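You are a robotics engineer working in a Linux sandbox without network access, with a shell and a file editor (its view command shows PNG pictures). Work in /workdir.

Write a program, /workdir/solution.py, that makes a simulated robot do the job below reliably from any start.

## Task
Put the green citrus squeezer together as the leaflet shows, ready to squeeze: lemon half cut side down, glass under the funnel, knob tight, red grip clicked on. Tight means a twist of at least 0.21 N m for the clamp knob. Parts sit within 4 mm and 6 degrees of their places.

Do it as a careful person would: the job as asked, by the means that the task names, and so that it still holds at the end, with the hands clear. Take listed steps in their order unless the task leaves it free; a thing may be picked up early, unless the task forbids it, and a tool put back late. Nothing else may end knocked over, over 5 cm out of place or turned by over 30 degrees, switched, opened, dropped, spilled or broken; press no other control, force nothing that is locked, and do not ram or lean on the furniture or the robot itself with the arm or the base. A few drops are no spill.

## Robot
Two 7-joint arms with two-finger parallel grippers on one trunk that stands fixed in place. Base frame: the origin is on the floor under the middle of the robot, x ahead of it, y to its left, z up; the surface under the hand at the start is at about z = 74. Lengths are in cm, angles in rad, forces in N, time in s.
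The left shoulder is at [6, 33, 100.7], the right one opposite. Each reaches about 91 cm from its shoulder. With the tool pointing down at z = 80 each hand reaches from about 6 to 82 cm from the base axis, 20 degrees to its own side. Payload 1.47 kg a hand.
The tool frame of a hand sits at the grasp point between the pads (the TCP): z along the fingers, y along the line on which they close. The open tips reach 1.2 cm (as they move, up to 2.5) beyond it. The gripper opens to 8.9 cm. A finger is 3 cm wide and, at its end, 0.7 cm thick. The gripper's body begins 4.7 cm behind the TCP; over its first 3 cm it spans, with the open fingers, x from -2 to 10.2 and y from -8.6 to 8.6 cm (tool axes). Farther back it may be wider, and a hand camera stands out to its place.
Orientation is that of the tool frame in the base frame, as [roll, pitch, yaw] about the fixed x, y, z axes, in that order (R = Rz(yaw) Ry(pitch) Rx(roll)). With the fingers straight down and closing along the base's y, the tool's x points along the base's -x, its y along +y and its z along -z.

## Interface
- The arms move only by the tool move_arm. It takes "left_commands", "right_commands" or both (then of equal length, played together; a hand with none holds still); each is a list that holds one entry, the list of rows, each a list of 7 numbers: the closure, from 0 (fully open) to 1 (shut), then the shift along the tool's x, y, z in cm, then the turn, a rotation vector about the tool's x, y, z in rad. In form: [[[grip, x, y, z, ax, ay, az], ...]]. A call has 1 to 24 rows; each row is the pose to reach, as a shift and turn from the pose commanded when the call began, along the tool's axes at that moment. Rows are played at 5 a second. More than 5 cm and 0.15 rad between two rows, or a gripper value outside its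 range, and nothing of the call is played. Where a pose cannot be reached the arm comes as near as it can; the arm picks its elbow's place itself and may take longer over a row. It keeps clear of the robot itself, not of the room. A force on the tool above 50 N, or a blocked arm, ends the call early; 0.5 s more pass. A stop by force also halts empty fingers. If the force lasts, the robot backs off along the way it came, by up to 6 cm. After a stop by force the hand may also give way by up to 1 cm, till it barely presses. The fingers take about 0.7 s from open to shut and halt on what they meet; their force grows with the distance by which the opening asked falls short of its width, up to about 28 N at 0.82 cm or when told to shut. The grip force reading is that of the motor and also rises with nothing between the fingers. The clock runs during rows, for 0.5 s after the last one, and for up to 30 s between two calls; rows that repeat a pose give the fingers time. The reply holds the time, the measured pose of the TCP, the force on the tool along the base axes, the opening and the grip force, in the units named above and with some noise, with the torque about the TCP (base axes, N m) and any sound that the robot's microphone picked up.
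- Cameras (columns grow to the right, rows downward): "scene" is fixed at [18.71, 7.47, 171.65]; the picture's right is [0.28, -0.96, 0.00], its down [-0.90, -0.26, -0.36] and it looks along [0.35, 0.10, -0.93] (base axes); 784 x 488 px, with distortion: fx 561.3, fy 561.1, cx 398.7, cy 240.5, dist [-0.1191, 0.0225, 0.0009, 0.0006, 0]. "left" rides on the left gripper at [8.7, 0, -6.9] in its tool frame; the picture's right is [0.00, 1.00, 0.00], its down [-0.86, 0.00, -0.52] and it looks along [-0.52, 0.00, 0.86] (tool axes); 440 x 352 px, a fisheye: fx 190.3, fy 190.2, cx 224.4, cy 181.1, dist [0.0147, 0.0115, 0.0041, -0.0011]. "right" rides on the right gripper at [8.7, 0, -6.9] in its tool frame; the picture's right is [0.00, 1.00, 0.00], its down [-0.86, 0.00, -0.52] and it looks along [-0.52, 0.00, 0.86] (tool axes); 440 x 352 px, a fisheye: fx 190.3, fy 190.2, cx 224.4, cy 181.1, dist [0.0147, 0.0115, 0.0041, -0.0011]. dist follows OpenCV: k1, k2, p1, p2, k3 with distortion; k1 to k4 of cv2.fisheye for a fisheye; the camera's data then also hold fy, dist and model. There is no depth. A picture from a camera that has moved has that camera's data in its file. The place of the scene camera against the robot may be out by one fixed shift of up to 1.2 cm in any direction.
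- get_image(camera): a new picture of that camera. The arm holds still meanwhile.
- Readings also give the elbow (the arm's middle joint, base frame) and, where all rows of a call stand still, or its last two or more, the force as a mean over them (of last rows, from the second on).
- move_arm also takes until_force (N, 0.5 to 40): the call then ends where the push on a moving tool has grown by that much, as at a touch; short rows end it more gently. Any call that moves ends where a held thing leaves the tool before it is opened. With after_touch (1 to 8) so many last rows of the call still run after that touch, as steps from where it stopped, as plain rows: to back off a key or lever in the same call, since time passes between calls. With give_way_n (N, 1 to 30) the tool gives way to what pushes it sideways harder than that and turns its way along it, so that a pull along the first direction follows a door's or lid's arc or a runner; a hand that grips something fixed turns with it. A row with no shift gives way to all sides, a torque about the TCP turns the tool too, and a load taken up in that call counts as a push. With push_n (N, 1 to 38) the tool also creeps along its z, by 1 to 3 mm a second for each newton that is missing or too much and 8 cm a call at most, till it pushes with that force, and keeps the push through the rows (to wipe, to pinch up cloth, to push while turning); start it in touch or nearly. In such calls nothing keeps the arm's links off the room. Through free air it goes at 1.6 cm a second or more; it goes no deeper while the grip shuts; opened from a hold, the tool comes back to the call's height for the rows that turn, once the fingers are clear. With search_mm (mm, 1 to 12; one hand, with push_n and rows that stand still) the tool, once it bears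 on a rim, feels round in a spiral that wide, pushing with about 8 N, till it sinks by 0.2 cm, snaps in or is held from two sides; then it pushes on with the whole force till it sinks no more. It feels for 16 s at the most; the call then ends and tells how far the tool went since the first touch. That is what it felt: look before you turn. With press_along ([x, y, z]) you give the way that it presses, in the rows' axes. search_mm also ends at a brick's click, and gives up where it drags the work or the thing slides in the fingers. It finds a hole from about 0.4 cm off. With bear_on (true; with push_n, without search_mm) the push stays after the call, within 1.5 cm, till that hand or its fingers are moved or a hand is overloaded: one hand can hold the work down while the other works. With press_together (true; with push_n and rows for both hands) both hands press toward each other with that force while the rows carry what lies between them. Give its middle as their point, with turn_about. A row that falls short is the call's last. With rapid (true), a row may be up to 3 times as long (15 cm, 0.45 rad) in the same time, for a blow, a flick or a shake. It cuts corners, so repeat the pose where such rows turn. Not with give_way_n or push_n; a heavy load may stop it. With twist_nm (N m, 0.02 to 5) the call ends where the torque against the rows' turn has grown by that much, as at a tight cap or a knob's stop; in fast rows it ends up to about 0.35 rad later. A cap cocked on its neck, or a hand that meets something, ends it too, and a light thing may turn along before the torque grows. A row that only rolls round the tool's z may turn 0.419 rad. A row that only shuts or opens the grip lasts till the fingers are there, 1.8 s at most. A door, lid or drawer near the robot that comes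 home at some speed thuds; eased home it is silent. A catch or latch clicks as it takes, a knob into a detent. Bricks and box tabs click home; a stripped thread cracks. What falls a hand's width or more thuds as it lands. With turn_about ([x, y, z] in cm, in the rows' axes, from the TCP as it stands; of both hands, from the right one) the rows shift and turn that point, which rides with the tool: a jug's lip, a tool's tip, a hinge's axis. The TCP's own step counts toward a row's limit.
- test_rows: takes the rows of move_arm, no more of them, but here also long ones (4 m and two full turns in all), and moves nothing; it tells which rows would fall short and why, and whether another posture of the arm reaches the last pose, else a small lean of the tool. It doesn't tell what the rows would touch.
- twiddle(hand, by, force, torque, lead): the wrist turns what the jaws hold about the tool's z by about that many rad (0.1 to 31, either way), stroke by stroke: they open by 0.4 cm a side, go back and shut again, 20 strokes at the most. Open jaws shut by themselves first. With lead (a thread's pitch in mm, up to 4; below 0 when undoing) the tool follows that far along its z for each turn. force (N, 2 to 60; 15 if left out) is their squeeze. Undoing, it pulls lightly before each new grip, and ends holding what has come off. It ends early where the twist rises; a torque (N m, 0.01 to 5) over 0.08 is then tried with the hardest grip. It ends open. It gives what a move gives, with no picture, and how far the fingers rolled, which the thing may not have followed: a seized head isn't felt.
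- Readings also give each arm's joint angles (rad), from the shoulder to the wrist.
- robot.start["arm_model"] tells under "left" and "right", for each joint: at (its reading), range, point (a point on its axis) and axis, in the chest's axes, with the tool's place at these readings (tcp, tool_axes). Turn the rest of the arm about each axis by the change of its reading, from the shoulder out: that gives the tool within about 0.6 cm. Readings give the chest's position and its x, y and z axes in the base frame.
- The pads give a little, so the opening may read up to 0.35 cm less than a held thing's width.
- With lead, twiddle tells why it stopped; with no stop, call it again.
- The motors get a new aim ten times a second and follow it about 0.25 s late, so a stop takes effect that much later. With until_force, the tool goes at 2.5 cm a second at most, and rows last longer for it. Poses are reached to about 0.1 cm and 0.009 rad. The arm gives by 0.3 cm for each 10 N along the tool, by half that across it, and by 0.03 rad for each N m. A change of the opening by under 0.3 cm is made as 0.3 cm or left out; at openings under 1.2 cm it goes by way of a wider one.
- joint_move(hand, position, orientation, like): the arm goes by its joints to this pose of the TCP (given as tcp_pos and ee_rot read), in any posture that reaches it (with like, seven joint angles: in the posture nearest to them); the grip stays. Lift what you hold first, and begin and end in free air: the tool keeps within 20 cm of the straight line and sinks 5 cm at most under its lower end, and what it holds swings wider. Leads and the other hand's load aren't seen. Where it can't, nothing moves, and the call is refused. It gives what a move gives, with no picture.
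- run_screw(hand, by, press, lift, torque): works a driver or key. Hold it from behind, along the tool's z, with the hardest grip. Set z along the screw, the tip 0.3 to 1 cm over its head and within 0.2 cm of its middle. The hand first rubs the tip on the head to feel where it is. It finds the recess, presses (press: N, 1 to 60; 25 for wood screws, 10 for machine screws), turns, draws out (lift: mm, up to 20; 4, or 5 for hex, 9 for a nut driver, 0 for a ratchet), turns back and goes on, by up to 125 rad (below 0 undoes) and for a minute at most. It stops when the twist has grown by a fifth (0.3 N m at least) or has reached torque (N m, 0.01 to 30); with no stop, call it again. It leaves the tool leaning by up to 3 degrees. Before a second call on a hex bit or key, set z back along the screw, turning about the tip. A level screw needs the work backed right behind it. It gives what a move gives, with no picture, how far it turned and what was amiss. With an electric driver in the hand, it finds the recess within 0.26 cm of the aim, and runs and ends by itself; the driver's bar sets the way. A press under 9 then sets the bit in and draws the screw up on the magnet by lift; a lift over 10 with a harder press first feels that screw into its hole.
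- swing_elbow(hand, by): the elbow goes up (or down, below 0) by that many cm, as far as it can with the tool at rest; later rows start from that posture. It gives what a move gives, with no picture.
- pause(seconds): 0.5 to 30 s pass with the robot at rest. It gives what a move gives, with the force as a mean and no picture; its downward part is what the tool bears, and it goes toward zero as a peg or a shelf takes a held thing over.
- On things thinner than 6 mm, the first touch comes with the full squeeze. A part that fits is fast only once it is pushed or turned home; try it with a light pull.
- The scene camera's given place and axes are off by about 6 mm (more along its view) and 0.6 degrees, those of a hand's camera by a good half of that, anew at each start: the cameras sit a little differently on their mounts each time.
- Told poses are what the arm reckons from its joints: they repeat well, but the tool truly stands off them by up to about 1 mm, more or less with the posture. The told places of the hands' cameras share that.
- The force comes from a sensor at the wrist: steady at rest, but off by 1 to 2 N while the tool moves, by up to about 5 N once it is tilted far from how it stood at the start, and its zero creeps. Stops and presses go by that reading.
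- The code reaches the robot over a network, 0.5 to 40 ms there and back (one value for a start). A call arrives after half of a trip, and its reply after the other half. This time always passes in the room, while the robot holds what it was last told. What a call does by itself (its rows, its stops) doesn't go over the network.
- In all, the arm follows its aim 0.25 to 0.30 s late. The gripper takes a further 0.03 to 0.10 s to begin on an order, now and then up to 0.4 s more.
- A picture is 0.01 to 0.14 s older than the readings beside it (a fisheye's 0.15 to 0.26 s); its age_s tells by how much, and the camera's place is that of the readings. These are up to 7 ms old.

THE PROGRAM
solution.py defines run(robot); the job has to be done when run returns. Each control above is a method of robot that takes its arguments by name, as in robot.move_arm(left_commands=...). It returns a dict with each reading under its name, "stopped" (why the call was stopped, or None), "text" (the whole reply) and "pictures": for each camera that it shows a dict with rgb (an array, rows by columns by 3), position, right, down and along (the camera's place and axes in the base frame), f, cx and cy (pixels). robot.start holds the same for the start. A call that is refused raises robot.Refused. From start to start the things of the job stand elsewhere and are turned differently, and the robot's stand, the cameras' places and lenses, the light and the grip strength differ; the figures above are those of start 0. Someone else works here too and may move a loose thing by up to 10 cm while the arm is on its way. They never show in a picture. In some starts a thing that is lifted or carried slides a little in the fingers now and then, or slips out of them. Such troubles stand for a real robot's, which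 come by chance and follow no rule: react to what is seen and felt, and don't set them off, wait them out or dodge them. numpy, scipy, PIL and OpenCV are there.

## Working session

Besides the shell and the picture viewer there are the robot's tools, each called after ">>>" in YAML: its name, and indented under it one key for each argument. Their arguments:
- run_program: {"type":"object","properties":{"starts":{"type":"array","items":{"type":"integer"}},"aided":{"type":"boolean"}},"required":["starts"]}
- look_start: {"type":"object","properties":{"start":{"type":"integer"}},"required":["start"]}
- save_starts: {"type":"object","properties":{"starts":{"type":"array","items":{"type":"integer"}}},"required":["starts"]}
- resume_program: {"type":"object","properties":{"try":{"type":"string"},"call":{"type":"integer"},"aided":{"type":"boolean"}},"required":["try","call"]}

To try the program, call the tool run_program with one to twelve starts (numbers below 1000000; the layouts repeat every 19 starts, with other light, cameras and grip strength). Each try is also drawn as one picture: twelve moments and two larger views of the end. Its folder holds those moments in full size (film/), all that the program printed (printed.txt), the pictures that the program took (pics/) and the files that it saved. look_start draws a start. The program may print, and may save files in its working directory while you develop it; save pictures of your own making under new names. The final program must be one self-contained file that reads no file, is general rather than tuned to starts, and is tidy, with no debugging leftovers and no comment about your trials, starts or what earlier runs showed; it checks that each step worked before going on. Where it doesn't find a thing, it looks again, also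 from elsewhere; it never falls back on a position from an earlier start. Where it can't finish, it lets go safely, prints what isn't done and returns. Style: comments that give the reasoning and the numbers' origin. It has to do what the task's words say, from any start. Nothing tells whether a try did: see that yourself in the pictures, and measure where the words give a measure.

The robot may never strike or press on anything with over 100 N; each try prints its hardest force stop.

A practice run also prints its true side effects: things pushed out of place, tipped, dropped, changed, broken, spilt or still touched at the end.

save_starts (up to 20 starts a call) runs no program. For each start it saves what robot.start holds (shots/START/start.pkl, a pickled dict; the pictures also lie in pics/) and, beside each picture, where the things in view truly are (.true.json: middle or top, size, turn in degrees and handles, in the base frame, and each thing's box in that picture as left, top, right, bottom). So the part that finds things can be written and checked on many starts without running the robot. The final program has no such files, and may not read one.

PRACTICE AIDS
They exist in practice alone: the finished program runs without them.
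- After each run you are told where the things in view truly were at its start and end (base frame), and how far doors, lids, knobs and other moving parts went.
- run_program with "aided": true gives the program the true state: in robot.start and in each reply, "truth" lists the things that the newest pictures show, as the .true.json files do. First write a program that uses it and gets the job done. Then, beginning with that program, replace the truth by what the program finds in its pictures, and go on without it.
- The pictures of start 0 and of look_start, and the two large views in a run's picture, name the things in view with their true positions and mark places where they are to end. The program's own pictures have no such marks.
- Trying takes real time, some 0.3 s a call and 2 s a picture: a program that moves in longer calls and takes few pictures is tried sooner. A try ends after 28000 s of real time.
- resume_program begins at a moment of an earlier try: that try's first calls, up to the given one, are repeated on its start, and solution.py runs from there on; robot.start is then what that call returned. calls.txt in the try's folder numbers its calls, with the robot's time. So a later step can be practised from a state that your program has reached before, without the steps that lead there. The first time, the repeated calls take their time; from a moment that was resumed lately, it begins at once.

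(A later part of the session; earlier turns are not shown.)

View /workdir/v/b.png

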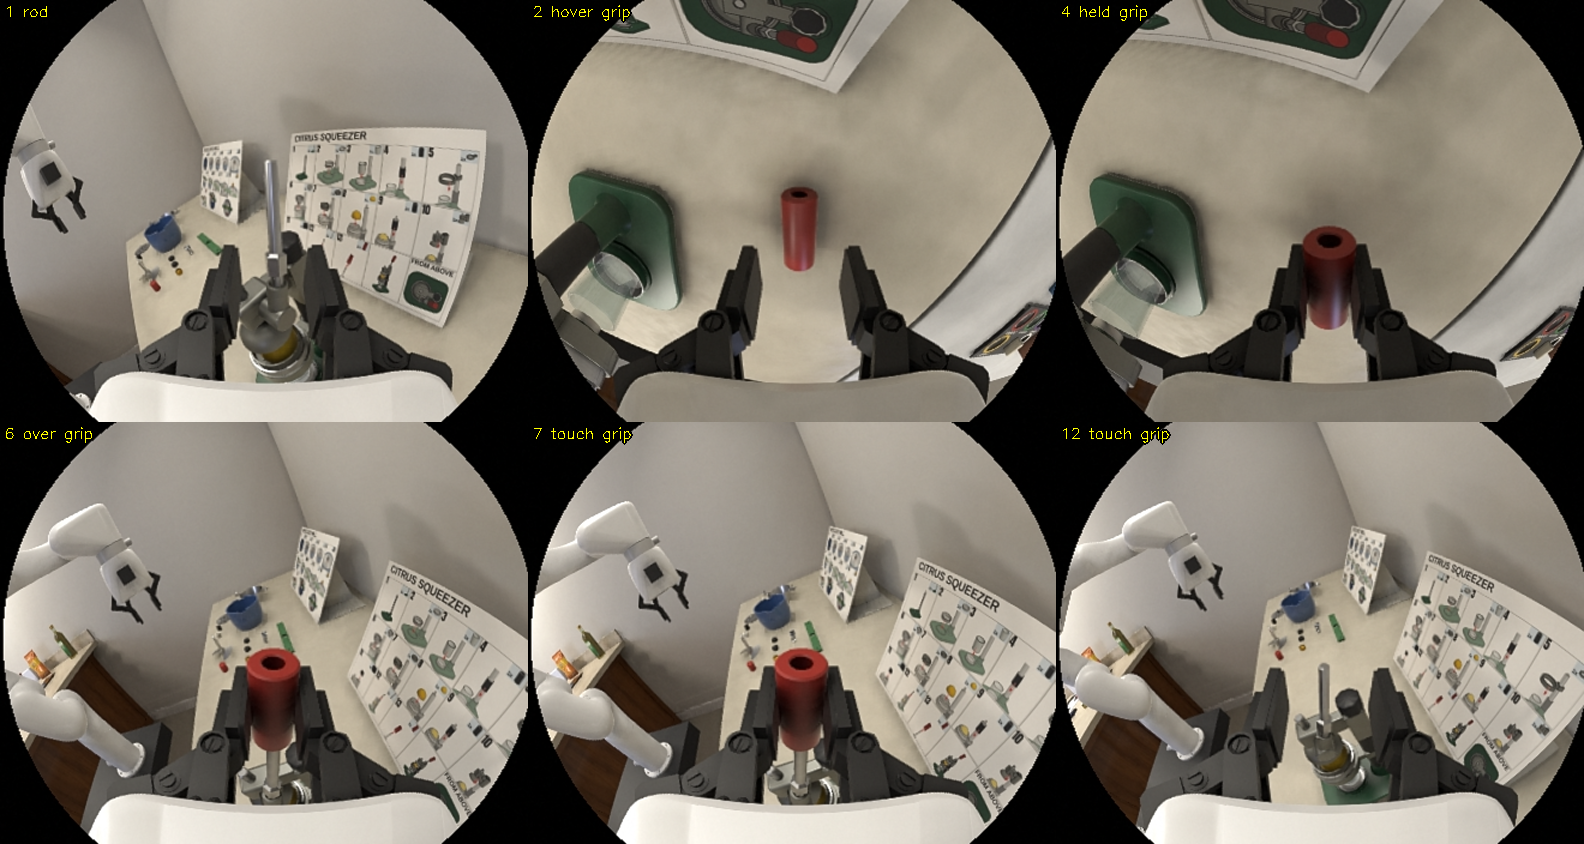

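```bash
cd /workdir; ls; ls src dev runs; wc -l src/* dev/*.py; cat solution.py
```

```text
dev
pics
runs
shots
solution.py
src
start0
tr.py
v
dev:
__pycache__
aid.py
cal0.pkl
e1.py
e2.py
e3.py
e4.py
kin.py
lib.py
lib0.py
lib1.py
m1.py
m2.py
m3.py
m4.py
m5.py
m6.py
mk.sh
mount0.pkl
par4.pkl
proto.py
s1.py
s2.py
shape_dev.py
t1.py
t2.py
t3.py
t4.py
t5.py
t6.py
t7.py
t8.py
vt.py

runs:
002_start5
003_start0
004_start0
005_start11
006_start0
007_start0
008_start0
009_start0
010_start0
011_start0
012_start0
013_start0
014_start0
015_start0
016_start0

src:
10_geom.py
20_shape.py
30_parts.py
40_vision.py
50_arm.py
55_grasps.py
60_body.py
    77 src/10_geom.py
   174 src/20_shape.py
   181 src/30_parts.py
   238 src/40_vision.py
   210 src/50_arm.py
   108 src/55_grasps.py
    61 src/60_body.py
    55 dev/aid.py
    16 dev/e1.py
    23 dev/e2.py
    15 dev/e3.py
    19 dev/e4.py
    57 dev/kin.py
  1049 dev/lib.py
    41 dev/lib0.py
    43 dev/lib1.py
    75 dev/m1.py
    33 dev/m2.py
    12 dev/m3.py
    52 dev/m4.py
    13 dev/m5.py
    17 dev/m6.py
   130 dev/proto.py
    12 dev/s1.py
     6 dev/s2.py
   136 dev/shape_dev.py
    29 dev/t1.py
    32 dev/t2.py
     7 dev/t3.py
    10 dev/t4.py
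     7 dev/t5.py
     5 dev/t6.py
    14 dev/t7.py
     8 dev/t8.py
    27 dev/vt.py
  2992 total
import sys; sys.path.insert(0,'/workdir/dev')
from proto import *
def run(robot):
    s=resume(robot,'/workdir/runs/013_start0/state_11.pkl'); b=s.b; h='right'
    try:
        rod=next(t for t in s.things if t.kind=='rod')
        pics=[s.snap(h,'rod')]
        for a in (-.7,):
            T=b.tool(h); s.travel(h,turned_about(T,rod.middle,EZ*a)); pics.append(s.snap(h,'rod'))
        u=Unknown(rod,(.1,.1,.1,.03,.03,.5),rod.pose@pose((0,0,1))); print(measure(u,pics,s.things),u.x,p6(inv(s.stand.pose@ROD_SEAT)@rod.pose))
        th=next(t for t in s.things if t.kind=='grip'); seat=inv(s.stand.pose)@rod.pose@pose((0,0,ROD_LENGTH-GRIP_DEPTH))
        h,g,k0,k1=s.choose(th,seat); s.pick(th,h,g,k0); seat=seat@yawed(k1)
        at,back=s.over(th,h,seat)
        b.line(h,at(back+.6),1,rest=1); b.line(h,at(back+.6),rest=1); s.info(h,'above'); s.snap(h,'over grip')
        s.step=115; s.h=h; s.seat=seat; s.g=g; s.save()
        def rep(): 
            print('   seat reached',p6(inv(s.stand.pose@seat)@b.tool(h)@th.pose)); s.snap(h,'touch grip'); print(s.true('grip',s.stand.middle),s.true('rod',s.stand.middle),s.true('stand',s.stand.middle))
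        r=b.line(h,at(-.3),.2,until_force=4); s.info(h,'down'); rep()
        ax=(inv(b.tool(h))@s.stand.pose@seat)[:3,2]
        for F in (12,24,36):
            b.play(h,[b.tool(h)],push_n=F,search_mm=3,press_along=[float(-v) for v in ax]); s.extra(); s.info(h,'pushed'); rep()
            if 'click' in b.reply['text']: break
        T=b.tool(h); r=b.line(h,shifted(T,.5*rod.pose[:3,2]),.1,until_force=4); s.info(h,'pull'); rep(); b.line(h,T,.1,until_force=5)
        s.release(th,h,g) if 0 else None
        b.jaws(h,4.5); b.line(h,backed(b.tool(h),6),1.2,rest=2); rep()
    finally:
        pickle.dump(s.log,open('log.pkl','wb'))
```

```bash
cd /workdir; cat src/10_geom* src/20_shape* src/30_parts*
```

```text
from functools import cached_property, lru_cache
from itertools import product

import cv2
import numpy as np
from scipy import ndimage
from scipy.optimize import linear_sum_assignment
from scipy.spatial import cKDTree
from scipy.spatial.transform import Rotation

TABLE = 74.0  # height of the work top, from the task's description
HANDS = ("left", "right")
EX, EY, EZ = np.eye(3)


# ---------------------------------------------------------------- geometry
# A pose is a 4 x 4 matrix; lengths are in cm and angles in rad throughout.

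def unit(v):
    v = np.asarray(v, float)
    return v / (np.linalg.norm(v, axis=-1, keepdims=True) + 1e-12)


def pose(at=(0, 0, 0), turn=(0, 0, 0)):
    """Pose from a place and a rotation vector or matrix."""
    T = np.eye(4)
    turn = np.array(turn, float)
    T[:3, :3] = turn if turn.ndim == 2 else cv2.Rodrigues(turn)[0]
    T[:3, 3] = at
    return T


def yawed(angle, at=(0, 0, 0)):
    return pose(at, EZ * angle)


def inv(T):
    return pose(-T[:3, :3].T @ T[:3, 3], T[:3, :3].T)


def apply(T, points):
    return np.asarray(points, float) @ T[:3, :3].T + T[:3, 3]


def shifted(T, by):
    """The pose moved along the axes of the frame that it is given in."""
    return pose(T[:3, 3] + by, T[:3, :3])


def rotvec(R):
    return Rotation.from_matrix(R).as_rotvec()


def yaw_of(T):
    return np.arctan2(T[1, 0], T[0, 0])


def heading(angle):
    return np.array([np.cos(angle), np.sin(angle), 0.0])


def wrap(angle, period=2 * np.pi):
    return (angle + period / 2) % period - period / 2


def angle_between(a, b):
    return np.arccos(np.clip(unit(a) @ unit(b), -1, 1))


def swing(a, b):
    """Rotation vector of the shortest turn that takes direction a to b."""
    return unit(np.cross(a, b)) * angle_between(a, b)


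def turned_about(T, point, turn):
    return pose(point, turn) @ pose(-np.asarray(point, float)) @ T


# ---------------------------------------------------------------- shapes
# A shape is a set of outlines that show as edges in a picture, convex solids
# that tell which of them are hidden from a given eye, and points on its skin
# that the arm has to keep clear of.

EDGE_STEP = 0.22  # about four pixels in a close-up
SKIN_STEP = 0.45  # finer than a fingertip is thick


def frustum_planes(r0, z0, r1, z1, sides=24):
    a = np.arange(sides) * 2 * np.pi / sides
    slope = (r1 - r0) / (z1 - z0)
    side = np.c_[np.cos(a), np.sin(a), np.full(sides, -slope), np.full(sides, r0 - slope * z0)]
    return side / np.hypot(1, slope)


def prism_planes(outline):
    p = np.asarray(outline, float)
    d = unit(np.roll(p, -1, 0) - p)
    n = np.c_[d[:, 1], -d[:, 0]]
    return np.c_[n, np.zeros(len(p)), (n * p).sum(1)]


def capped(planes, z0, z1):
    return np.vstack([planes, [0, 0, -1, -z0], [0, 0, 1, z1]])


def rectangle(x0, x1, y0, y1):
    return [(x0, y0), (x1, y0), (x1, y1), (x0, y1)]


def square(half):
    return rectangle(-half, half, -half, half)


def polygon(radius, corners, phase=0.0):
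    return [tuple(radius * heading(phase + k * 2 * np.pi / corners)[:2]) for k in range(corners)]


def ray_span(planes, points, rays, shrink):
    """Where each ray (0 at its point, 1 at the eye) enters and leaves a convex solid."""
    room = planes[:, 3] - shrink - points @ planes[:, :3].T
    rate = rays @ planes[:, :3].T
    rate = np.where(np.abs(rate) < 1e-9, 1e-9, rate)
    t = room / rate
    return np.where(rate < 0, t, -9).max(1), np.where(rate > 0, t, 9).min(1)


class Shape:
    def __init__(self, step=EDGE_STEP, skin_step=SKIN_STEP):
        self.step, self.skin_step = step, skin_step
        self.points, self.tangents, self.weights = np.zeros((0, 3)), np.zeros((0, 3)), np.zeros(0)
        self.smooth, self.solids, self.skin = [], [], np.zeros((0, 3))
        self.frame = np.eye(4)

    def at(self, frame):
        """What is added from here on is given in this frame."""
        self.frame = frame
        return self

    def _edge(self, points, tangents, weight):
        self.points = np.vstack([self.points, apply(self.frame, points)])
        self.tangents = np.vstack([self.tangents, unit(tangents) @ self.frame[:3, :3].T])
        self.weights = np.r_[self.weights, np.full(len(points), weight)]
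        return self

    def circle(self, r, z, weight=1.0):
        n = max(12, int(2 * np.pi * r / self.step))
        c, s = np.cos(np.arange(n) * 2 * np.pi / n), np.sin(np.arange(n) * 2 * np.pi / n)
        return self._edge(np.c_[r * c, r * s, np.full(n, z)], np.c_[-s, c, np.zeros(n)], weight)

    def line(self, a, b, weight=1.0, trim=0.0):
        a, b = np.array(a, float), np.array(b, float)
        a, b = a + trim * unit(b - a), b - trim * unit(b - a)
        n = max(1, int(np.linalg.norm(b - a) / self.step))
        return self._edge(a + (b - a) * (np.arange(n)[:, None] + 0.5) / n, np.tile(b - a, (n, 1)), weight)

    def loop(self, outline, z, weight=1.0, trim=0.0):
        for a, b in zip(outline, list(outline[1:]) + [outline[0]]):
            self.line((*a, z), (*b, z), weight, trim)
        return self

    def solid(self, planes, bore=None):
        def placed(p):
            n = p[:, :3] @ self.frame[:3, :3].T
            return np.c_[n, p[:, 3] + n @ self.frame[:3, 3]]
        self.solids.append((placed(planes), None if bore is None else placed(bore)))
        return self

    def _spaced(self, a, b):
        return np.linspace(a, b, 2 + int(np.linalg.norm(np.subtract(b, a)) / self.skin_step))

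    def lathe(self, profile, bore=None, weight=1.0, opaque=True):
        """A convex body of revolution from (radius, z) pairs, rising; it shows its silhouette."""
        rows, planes, rings = [], [], [(profile[-1][0] / 2, profile[-1][1])] if bore is None else []
        for (r0, z0), (r1, z1) in zip(profile, profile[1:]):
            length = np.hypot(r1 - r0, z1 - z0)
            n = max(1, int(length / self.step))
            for f in (np.arange(n) + 0.5) / n:
                rows.append((r0 + f * (r1 - r0), z0 + f * (z1 - z0), (z1 - z0) / length, (r0 - r1) / length))
            planes.append(frustum_planes(r0, z0, r1, z1, 24 if max(r0, r1) > 1.3 else 12))
            rings.extend(self._spaced((r0, z0), (r1, z1)))
        for r, z in rings:
            a = self._spaced(0, 2 * np.pi * r)[1:] / r
            self.skin = np.vstack([self.skin, apply(self.frame, np.c_[r * np.cos(a), r * np.sin(a), 0 * a + z])])
        if weight:
            self.smooth.append((self.frame, np.array(rows), weight))
        return self.solid(capped(np.vstack(planes), profile[0][1], profile[-1][1]), bore) if opaque else self

    def block(self, outline, z0, z1, bore=None, weight=1.0, trim=0.3, inset=0.0):
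        """A prism; its upright edges are drawn in by inset where they are rounded."""
        corners = np.array(outline, float)
        if weight:
            self.loop(outline, z1, weight, trim).loop(outline, z0, weight / 2, trim)
            for p in corners - inset * np.sign(corners - corners.mean(0)):
                self.line((*p, z0), (*p, z1), weight / 2, trim)
        sides = prism_planes(outline)
        wall = np.vstack([self._spaced(a, b)[1:] for a, b in zip(corners, np.roll(corners, -1, 0))])
        (x0, y0), (x1, y1) = corners.min(0), corners.max(0)
        top = np.array([(x, y, z1) for x in self._spaced(x0, x1) for y in self._spaced(y0, y1)])
        skin = [top[(top @ sides[:, :3].T < sides[:, 3]).all(1)]]
        skin += [np.c_[wall, np.full(len(wall), z)] for z in self._spaced(z0, z1)]
        self.skin = np.vstack([self.skin, apply(self.frame, np.vstack(skin))])
        return self.solid(capped(sides, z0, z1), bore)

    @cached_property
    def ball(self):
        """Middle and radius of a ball that holds the shape."""
        points = np.vstack([self.skin, self.points])
        middle = (points.min(0) + points.max(0)) / 2
        return middle, np.linalg.norm(points - middle, axis=1).max()

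    @cached_property
    def beads(self):
        """A few skin points, about 1.2 cm apart, that stand for the shape while it is carried."""
        return self.skin[np.unique(np.round(self.skin / 1.2), axis=0, return_index=True)[1]]

    def hides(self, points, eye, shrink=0.04):
        """Which points the solids hide; a shrink below 0 makes the solids fatter."""
        middle, radius = self.ball
        rays = eye - points
        t = np.clip(((middle - points) * rays).sum(1) / (rays * rays).sum(1), 0, 1)
        near = np.flatnonzero(np.linalg.norm(points + t[:, None] * rays - middle, axis=1) < radius + 0.5)
        hidden = np.zeros(len(points), bool)
        for planes, bore in self.solids if len(near) else ():
            t0, t1 = ray_span(planes, points[near], rays[near], shrink)
            t0, t1 = np.maximum(t0, 0), np.minimum(t1, 1)
            hit = t0 < t1
            if bore is not None:
                b0, b1 = ray_span(bore, points[near], rays[near], -shrink)
                hit &= ~((b0 <= t0) & (b1 >= t1))
            hidden[near[hit]] = True
        return hidden

    def outline(self, eye):
        """Points, tangents and weights of the edges that an eye (in the shape's frame) sees."""
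        P, T, W = [self.points], [self.tangents], [self.weights]
        for frame, rows, weight in self.smooth:
            e = apply(inv(frame), eye)
            r, z, nr, nz = rows.T
            cos = (r * nr + (z - e[2]) * nz) / (np.hypot(e[0], e[1]) * nr + 1e-9)
            ok = np.abs(cos) < 0.995
            for side in (-1, 1):
                a = np.arctan2(e[1], e[0]) + side * np.arccos(np.clip(cos, -1, 1))
                p = np.c_[r * np.cos(a), r * np.sin(a), z]
                t = unit(np.cross(np.c_[nr * np.cos(a), nr * np.sin(a), nz], p - e))
                P.append(apply(frame, p))
                T.append(t @ frame[:3, :3].T)
                W.append(weight * ok)
        P, T, W = np.vstack(P), np.vstack(T), np.concatenate(W)
        keep = (W > 0) & ~self.hides(P, eye)
        return P[keep], T[keep], W[keep]


# ---------------------------------------------------------------- the kit
# Sizes were measured on the parts with the hand cameras. Each part's frame has
# its origin at the bottom of its mating axis and z the way it points when
# fitted. The stand's frame is at the foot of the column, x toward the dish.

CUP_AXIS = 6.25  # from the column to the axis that dish, glass, funnel and lemon share
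SHOULDER = 22.05  # where the square column ends and the threaded stud begins
STUD_TOP = 23.7
SOCKET = pose((3.86, 3.0, 7.31), EY * np.radians(-20))  # mouth of the lever socket, in the head's frame
ROD_STUB, ROD_COLLAR, ROD_LENGTH = 3.15, 4.95, 11.8  # ends of the short stub, the hex collar and the shaft
GRIP_LENGTH = 5.8
ROD_DEPTH = 2.1  # how far the rod goes into its socket
GRIP_DEPTH = 2.7  # how far the red grip goes over the rod


def stand_shape():
    side = [(-2.85, 3.8), (-2.2, 4.96), (-1.2, 5.57), (8.9, 6.29), (10.5, 5.7), (11.6, 4.7), (12.34, 3.27)]
    plate = [(x, -y) for x, y in side] + side[::-1]
    s = Shape(0.3).block(plate, 0, 1.16, weight=0).loop(plate, 1.16).loop(plate, 0)
    s.circle(2.09, 1.16, 0.5).circle(1.45, 4.58, 0.5).lathe([(2.09, 1.16), (1.45, 4.58)])
    s.block(square(0.75), 4.58, SHOULDER - 0.2, weight=0).loop(square(0.75), SHOULDER - 0.2, trim=0.1)
    for corner in square(0.73):
        s.line((*corner, 5.5), (*corner, SHOULDER - 0.3))
    s.lathe([(0.39, SHOULDER), (0.39, STUD_TOP - 0.1)]).circle(0.39, STUD_TOP - 0.1)
    return s.at(pose((CUP_AXIS, 0, 0))).circle(3.14, 1.16, 0.5)


def dish_shape():
    s = Shape().circle(2.97, 1.39).circle(2.59, 0.15).circle(2.7, 0, 0.3)
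    return s.lathe([(2.7, 0), (2.97, 1.39)], frustum_planes(2.59, 0.15, 2.9, 1.39), 0.5)


def glass_shape():
    return Shape().circle(2.6, 5.62).circle(1.97, 0, 0.5).lathe([(1.97, 0), (2.6, 5.62)], opaque=False)


def sleeve_shape():
    s = Shape().circle(1.43, 4.8).circle(1.43, 0).circle(1.12, 4.8, 0.5)
    return s.lathe([(1.43, 0), (1.43, 4.8)])


def bracket_shape():
    s = Shape().block(square(1.35), 0, 1.8, prism_planes(square(0.88)), inset=0.06).loop(square(0.88), 1.8, 1.5, 0.15)
    s.block(rectangle(1.35, 2.5, -1, 1), 0, 1.8, weight=0)
    s.at(pose((CUP_AXIS, 0, 0))).circle(3.86, 1.82).circle(3.86, 0, 0.5).circle(3.34, 1.82).circle(3.29, 0, 0.5)
    return s.lathe([(3.86, 0), (3.86, 1.82)], frustum_planes(3.29, 0, 3.34, 1.82))


def funnel_shape():
    s = Shape().circle(3.51, 4.42).circle(2.905, 2.42).circle(1.1, 0.89)
    s.lathe([(1.25, 0), (1.25, 0.8)], frustum_planes(1.2, 0, 1.2, 1), 0)
    s.lathe([(1.25, 0.8), (3.02, 2.2)], frustum_planes(1.1, 0.85, 2.92, 2.35), 0)
    return s.lathe([(3.02, 2.2), (3.51, 4.42)], frustum_planes(2.95, 2.2, 3.2, 4.42), 0.3)


def strainer_shape():
    s = Shape().circle(3.1, 1.68).circle(2.89, 1.68).circle(2.92, 0.26).circle(3.04, 0, 0.3)
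    return s.lathe([(3.04, 0), (3.1, 1.68)], frustum_planes(2.92, 0.26, 2.9, 1.68), 0.5)


def lemon_shape():
    dome = [(2.5 * np.cos(a), 2.8 * np.sin(a)) for a in np.linspace(0, 1.2, 8)]
    return Shape(0.1).circle(2.49, 0, 0.5).lathe(dome + [(0.15, 3.2)])


def head_shape():
    s = Shape().block(square(1.35), 0, 6.0, prism_planes(square(0.87)), inset=0.06).loop(square(0.87), 6.0, 2, 0.15)
    s.block(rectangle(1.35, 3.74, -0.62, 0.62), 2.7, 5.68)
    s.block(rectangle(3.74, 7.6, -1.24, 1.24), 2.4, 5.9, inset=0.08)
    s.at(pose((6.2, 0, 0))).circle(0.595, 8.1).lathe([(0.595, 5.9), (0.595, 8.1)])
    s.circle(2.98, 0).lathe([(2.98, 0), (2.7, 0.8), (2.0, 1.6), (1.0, 2.1)], weight=0)
    s.at(pose((5.01, 0, 4.08), EX * -np.pi / 2)).circle(1.17, 4.06).lathe([(1.17, 1.3), (1.17, 4.06)])
    s.at(SOCKET).circle(0.9, 0).circle(0.52, -0.08, 2)
    return s.lathe([(0.9, -2.2), (0.9, 0)], frustum_planes(0.55, -2, 0.55, 0))


def knob_shape():
    return Shape(0.15).block(polygon(1.6, 8, np.pi / 8), 0, 1.95, trim=0.1)


def rod_shape():
    s = Shape().circle(0.49, 0, 2).lathe([(0.49, 0), (0.49, ROD_STUB)])
    s.block(polygon(0.86, 6, np.pi / 6), ROD_STUB, ROD_COLLAR, trim=0.05)
    return s.lathe([(0.49, ROD_COLLAR), (0.49, ROD_LENGTH - 0.05)]).circle(0.49, ROD_LENGTH - 0.05, 2)


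def grip_shape():
    s = Shape().circle(1.19, 0.03, 2).circle(1.12, GRIP_LENGTH - 0.03, 2)
    return s.lathe([(1.2, 0), (1.2, GRIP_LENGTH)])


SHAPES = dict(stand=stand_shape(), dish=dish_shape(), glass=glass_shape(), sleeve=sleeve_shape(),
              bracket=bracket_shape(), funnel=funnel_shape(), strainer=strainer_shape(), lemon=lemon_shape(),
              head=head_shape(), knob=knob_shape(), rod=rod_shape(), grip=grip_shape())

# The leaflet's steps 2 to 13, each with the part's place in the stand's frame;
# the heights are the sums of the parts below.
HEAD_SEAT = pose((0, 0, 16.2))
ROD_SEAT = HEAD_SEAT @ SOCKET @ pose((0, 0, -ROD_DEPTH))
STEPS = [("dish", pose((CUP_AXIS, 0, 1.4))), ("glass", pose((CUP_AXIS, 0, 1.65))),
         ("sleeve", pose((0, 0, 4.8))), ("bracket", pose((0, 0, 9.6))),
         ("funnel", pose((CUP_AXIS, 0, 8.05))), ("strainer", pose((CUP_AXIS, 0, 11.7))),
         ("lemon", pose((CUP_AXIS, 0, 12.0))), ("sleeve", pose((0, 0, 11.4))),
         ("head", HEAD_SEAT), ("knob", pose((0, 0, 22.05))),
         ("rod", ROD_SEAT), ("grip", ROD_SEAT @ pose((0, 0, ROD_LENGTH - GRIP_DEPTH)))]

# How a part lies on the table, before its own shift and turn. The rod rests on
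# a flat of its collar and on its long end, so its stub points 2 degrees up.
LYING = dict(rod=pose((0, 0, 0.75), EY * np.radians(92)) @ pose((0, 0, -4.0)),
             grip=pose((0, 0, 1.2), EY * np.pi / 2) @ pose((0, 0, -GRIP_LENGTH / 2)))


def resting(kind, x, y, yaw):
    return yawed(yaw, (x, y, TABLE)) @ LYING.get(kind, np.eye(4))


class Thing:
    """A shape somewhere: its pose is in the base frame, or in the tool frame of the hand that carries it."""

    def __init__(self, kind, at, carrier=None, shape=None):
        self.kind, self.pose, self.carrier = kind, at, carrier
        self.shape = shape or SHAPES[kind]

    @property
    def middle(self):
        return apply(self.pose, self.shape.ball[0])


# ---------------------------------------------------------------- the gripper
# Sizes from the task's description and from a look with the other hand's camera.

FULL_GAP = 8.88
FINGER_HALF_WIDTH = 1.55
CAMERA_MOUNT = pose((8.65, 0, -6.94), unit([[0, 1, 0], [-0.856, 0, -0.517], [-0.517, 0, 0.856]]).T)


def tip_reach(gap):
    """How far the tips stand beyond the TCP: they swing on 5.5 cm links, 1.2 cm when open, 2.5 cm at most."""
    return np.sqrt(5.5 ** 2 - (gap / 2 - 0.9) ** 2) - 3.0


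def pointing(azimuth, tilt):
    """Tool axes with the fingers down, leaning by tilt toward the azimuth; at tilt > 0 the camera is on the low side."""
    return (yawed(azimuth) @ pose(turn=np.diag([-1.0, 1, -1])) @ pose(turn=EY * -tilt))[:3, :3]


@lru_cache(None)
def hand_balls(gap):
    """Rows of x, y, z and radius in the tool frame: exact at the fingers, 3 mm too large elsewhere."""
    g, tip, balls = gap / 2, tip_reach(gap), []
    for s in (-1, 1):
        balls += [(x, s * (g + 0.33), tip - z, 0.33) for x in (-1.25, -0.4, 0.4, 1.25) for z in (0.3, 1.0)]
        balls += [(x, s * (g + 0.7), tip - z, 0.7) for x in (-0.9, 0, 0.9) for z in (2.1, 3.2)]
        balls += [(x, s * (g + 1.0), tip - 4.7, 1.2) for x in (-0.6, 0.6)]
        balls += [(0, s * (3.3 + 0.4 * gap), tip - 6, 1.3), (0, s * (5 + 0.33 * gap), tip - 7.6, 1.3)]
        balls += [(0, s * 2.8, -7.3, 2.8), (0, s * 2.1, -10, 3.5), (0, s * 1.1, -13, 4.1)]
    balls += [(x, y, -6, 1.4) for x in (-1.2, 1.2) for y in (-4, -2, 0, 2, 4)]
    balls += [(0, 0, z, 4.3) for z in (-17, -21, -26)]
    balls += [(-4.4, y, z, 1.85) for y in (-1.6, 0, 1.6) for z in (-9.2, -11.1)]  # the box opposite the camera
    balls += [(9.2, 0, -8.3, 2.4), (6.8, 0, -10.3, 1.1), (5, 0, -11.6, 1.1)]  # the camera and its stalk
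    return np.array(balls)


@lru_cache(None)
def hand_shape(gap):
    """The hand as it hides things, and the fingers' outline against the table as its own camera sees it."""
    g, tip, w, s = gap / 2, tip_reach(gap), FINGER_HALF_WIDTH, Shape(0.15, 2.0)
    for k in (-1, 1):
        s.line((w, k * (g + 0.25), tip), (w, k * (g + 0.55), tip), 3)
        s.line((w, k * (g + 0.66), tip - 0.2), (w, k * (g + 0.66), tip - 1.3))
        if gap > 3:
            s.line((1.15, k * g, tip - 0.2), (-1.15, k * g, tip - 0.2))
            s.line((-1.45, k * g, tip - 0.6), (-1.45, k * g, tip - 2.6))
        s.block(rectangle(-w, w, *sorted((k * g, k * (g + 0.66)))), tip - 4, tip, weight=0)
        s.block(rectangle(-1.1, 1.1, *sorted((k * g, k * (g + 1.4)))), tip - 4, tip - 1.4, weight=0)
        s.block(rectangle(-1.6, 1.6, *sorted((k * g, k * (g + 2.0)))), tip - 7, tip - 3.8, weight=0)
        s.block(rectangle(-1.2, 1.2, *sorted((k * 2.0, k * (6 + 0.3 * gap)))), -9, tip - 5, weight=0)
    s.block(rectangle(-2.6, 2.6, -5.2, 5.2), -15, -4.7, weight=0)
    return s
```

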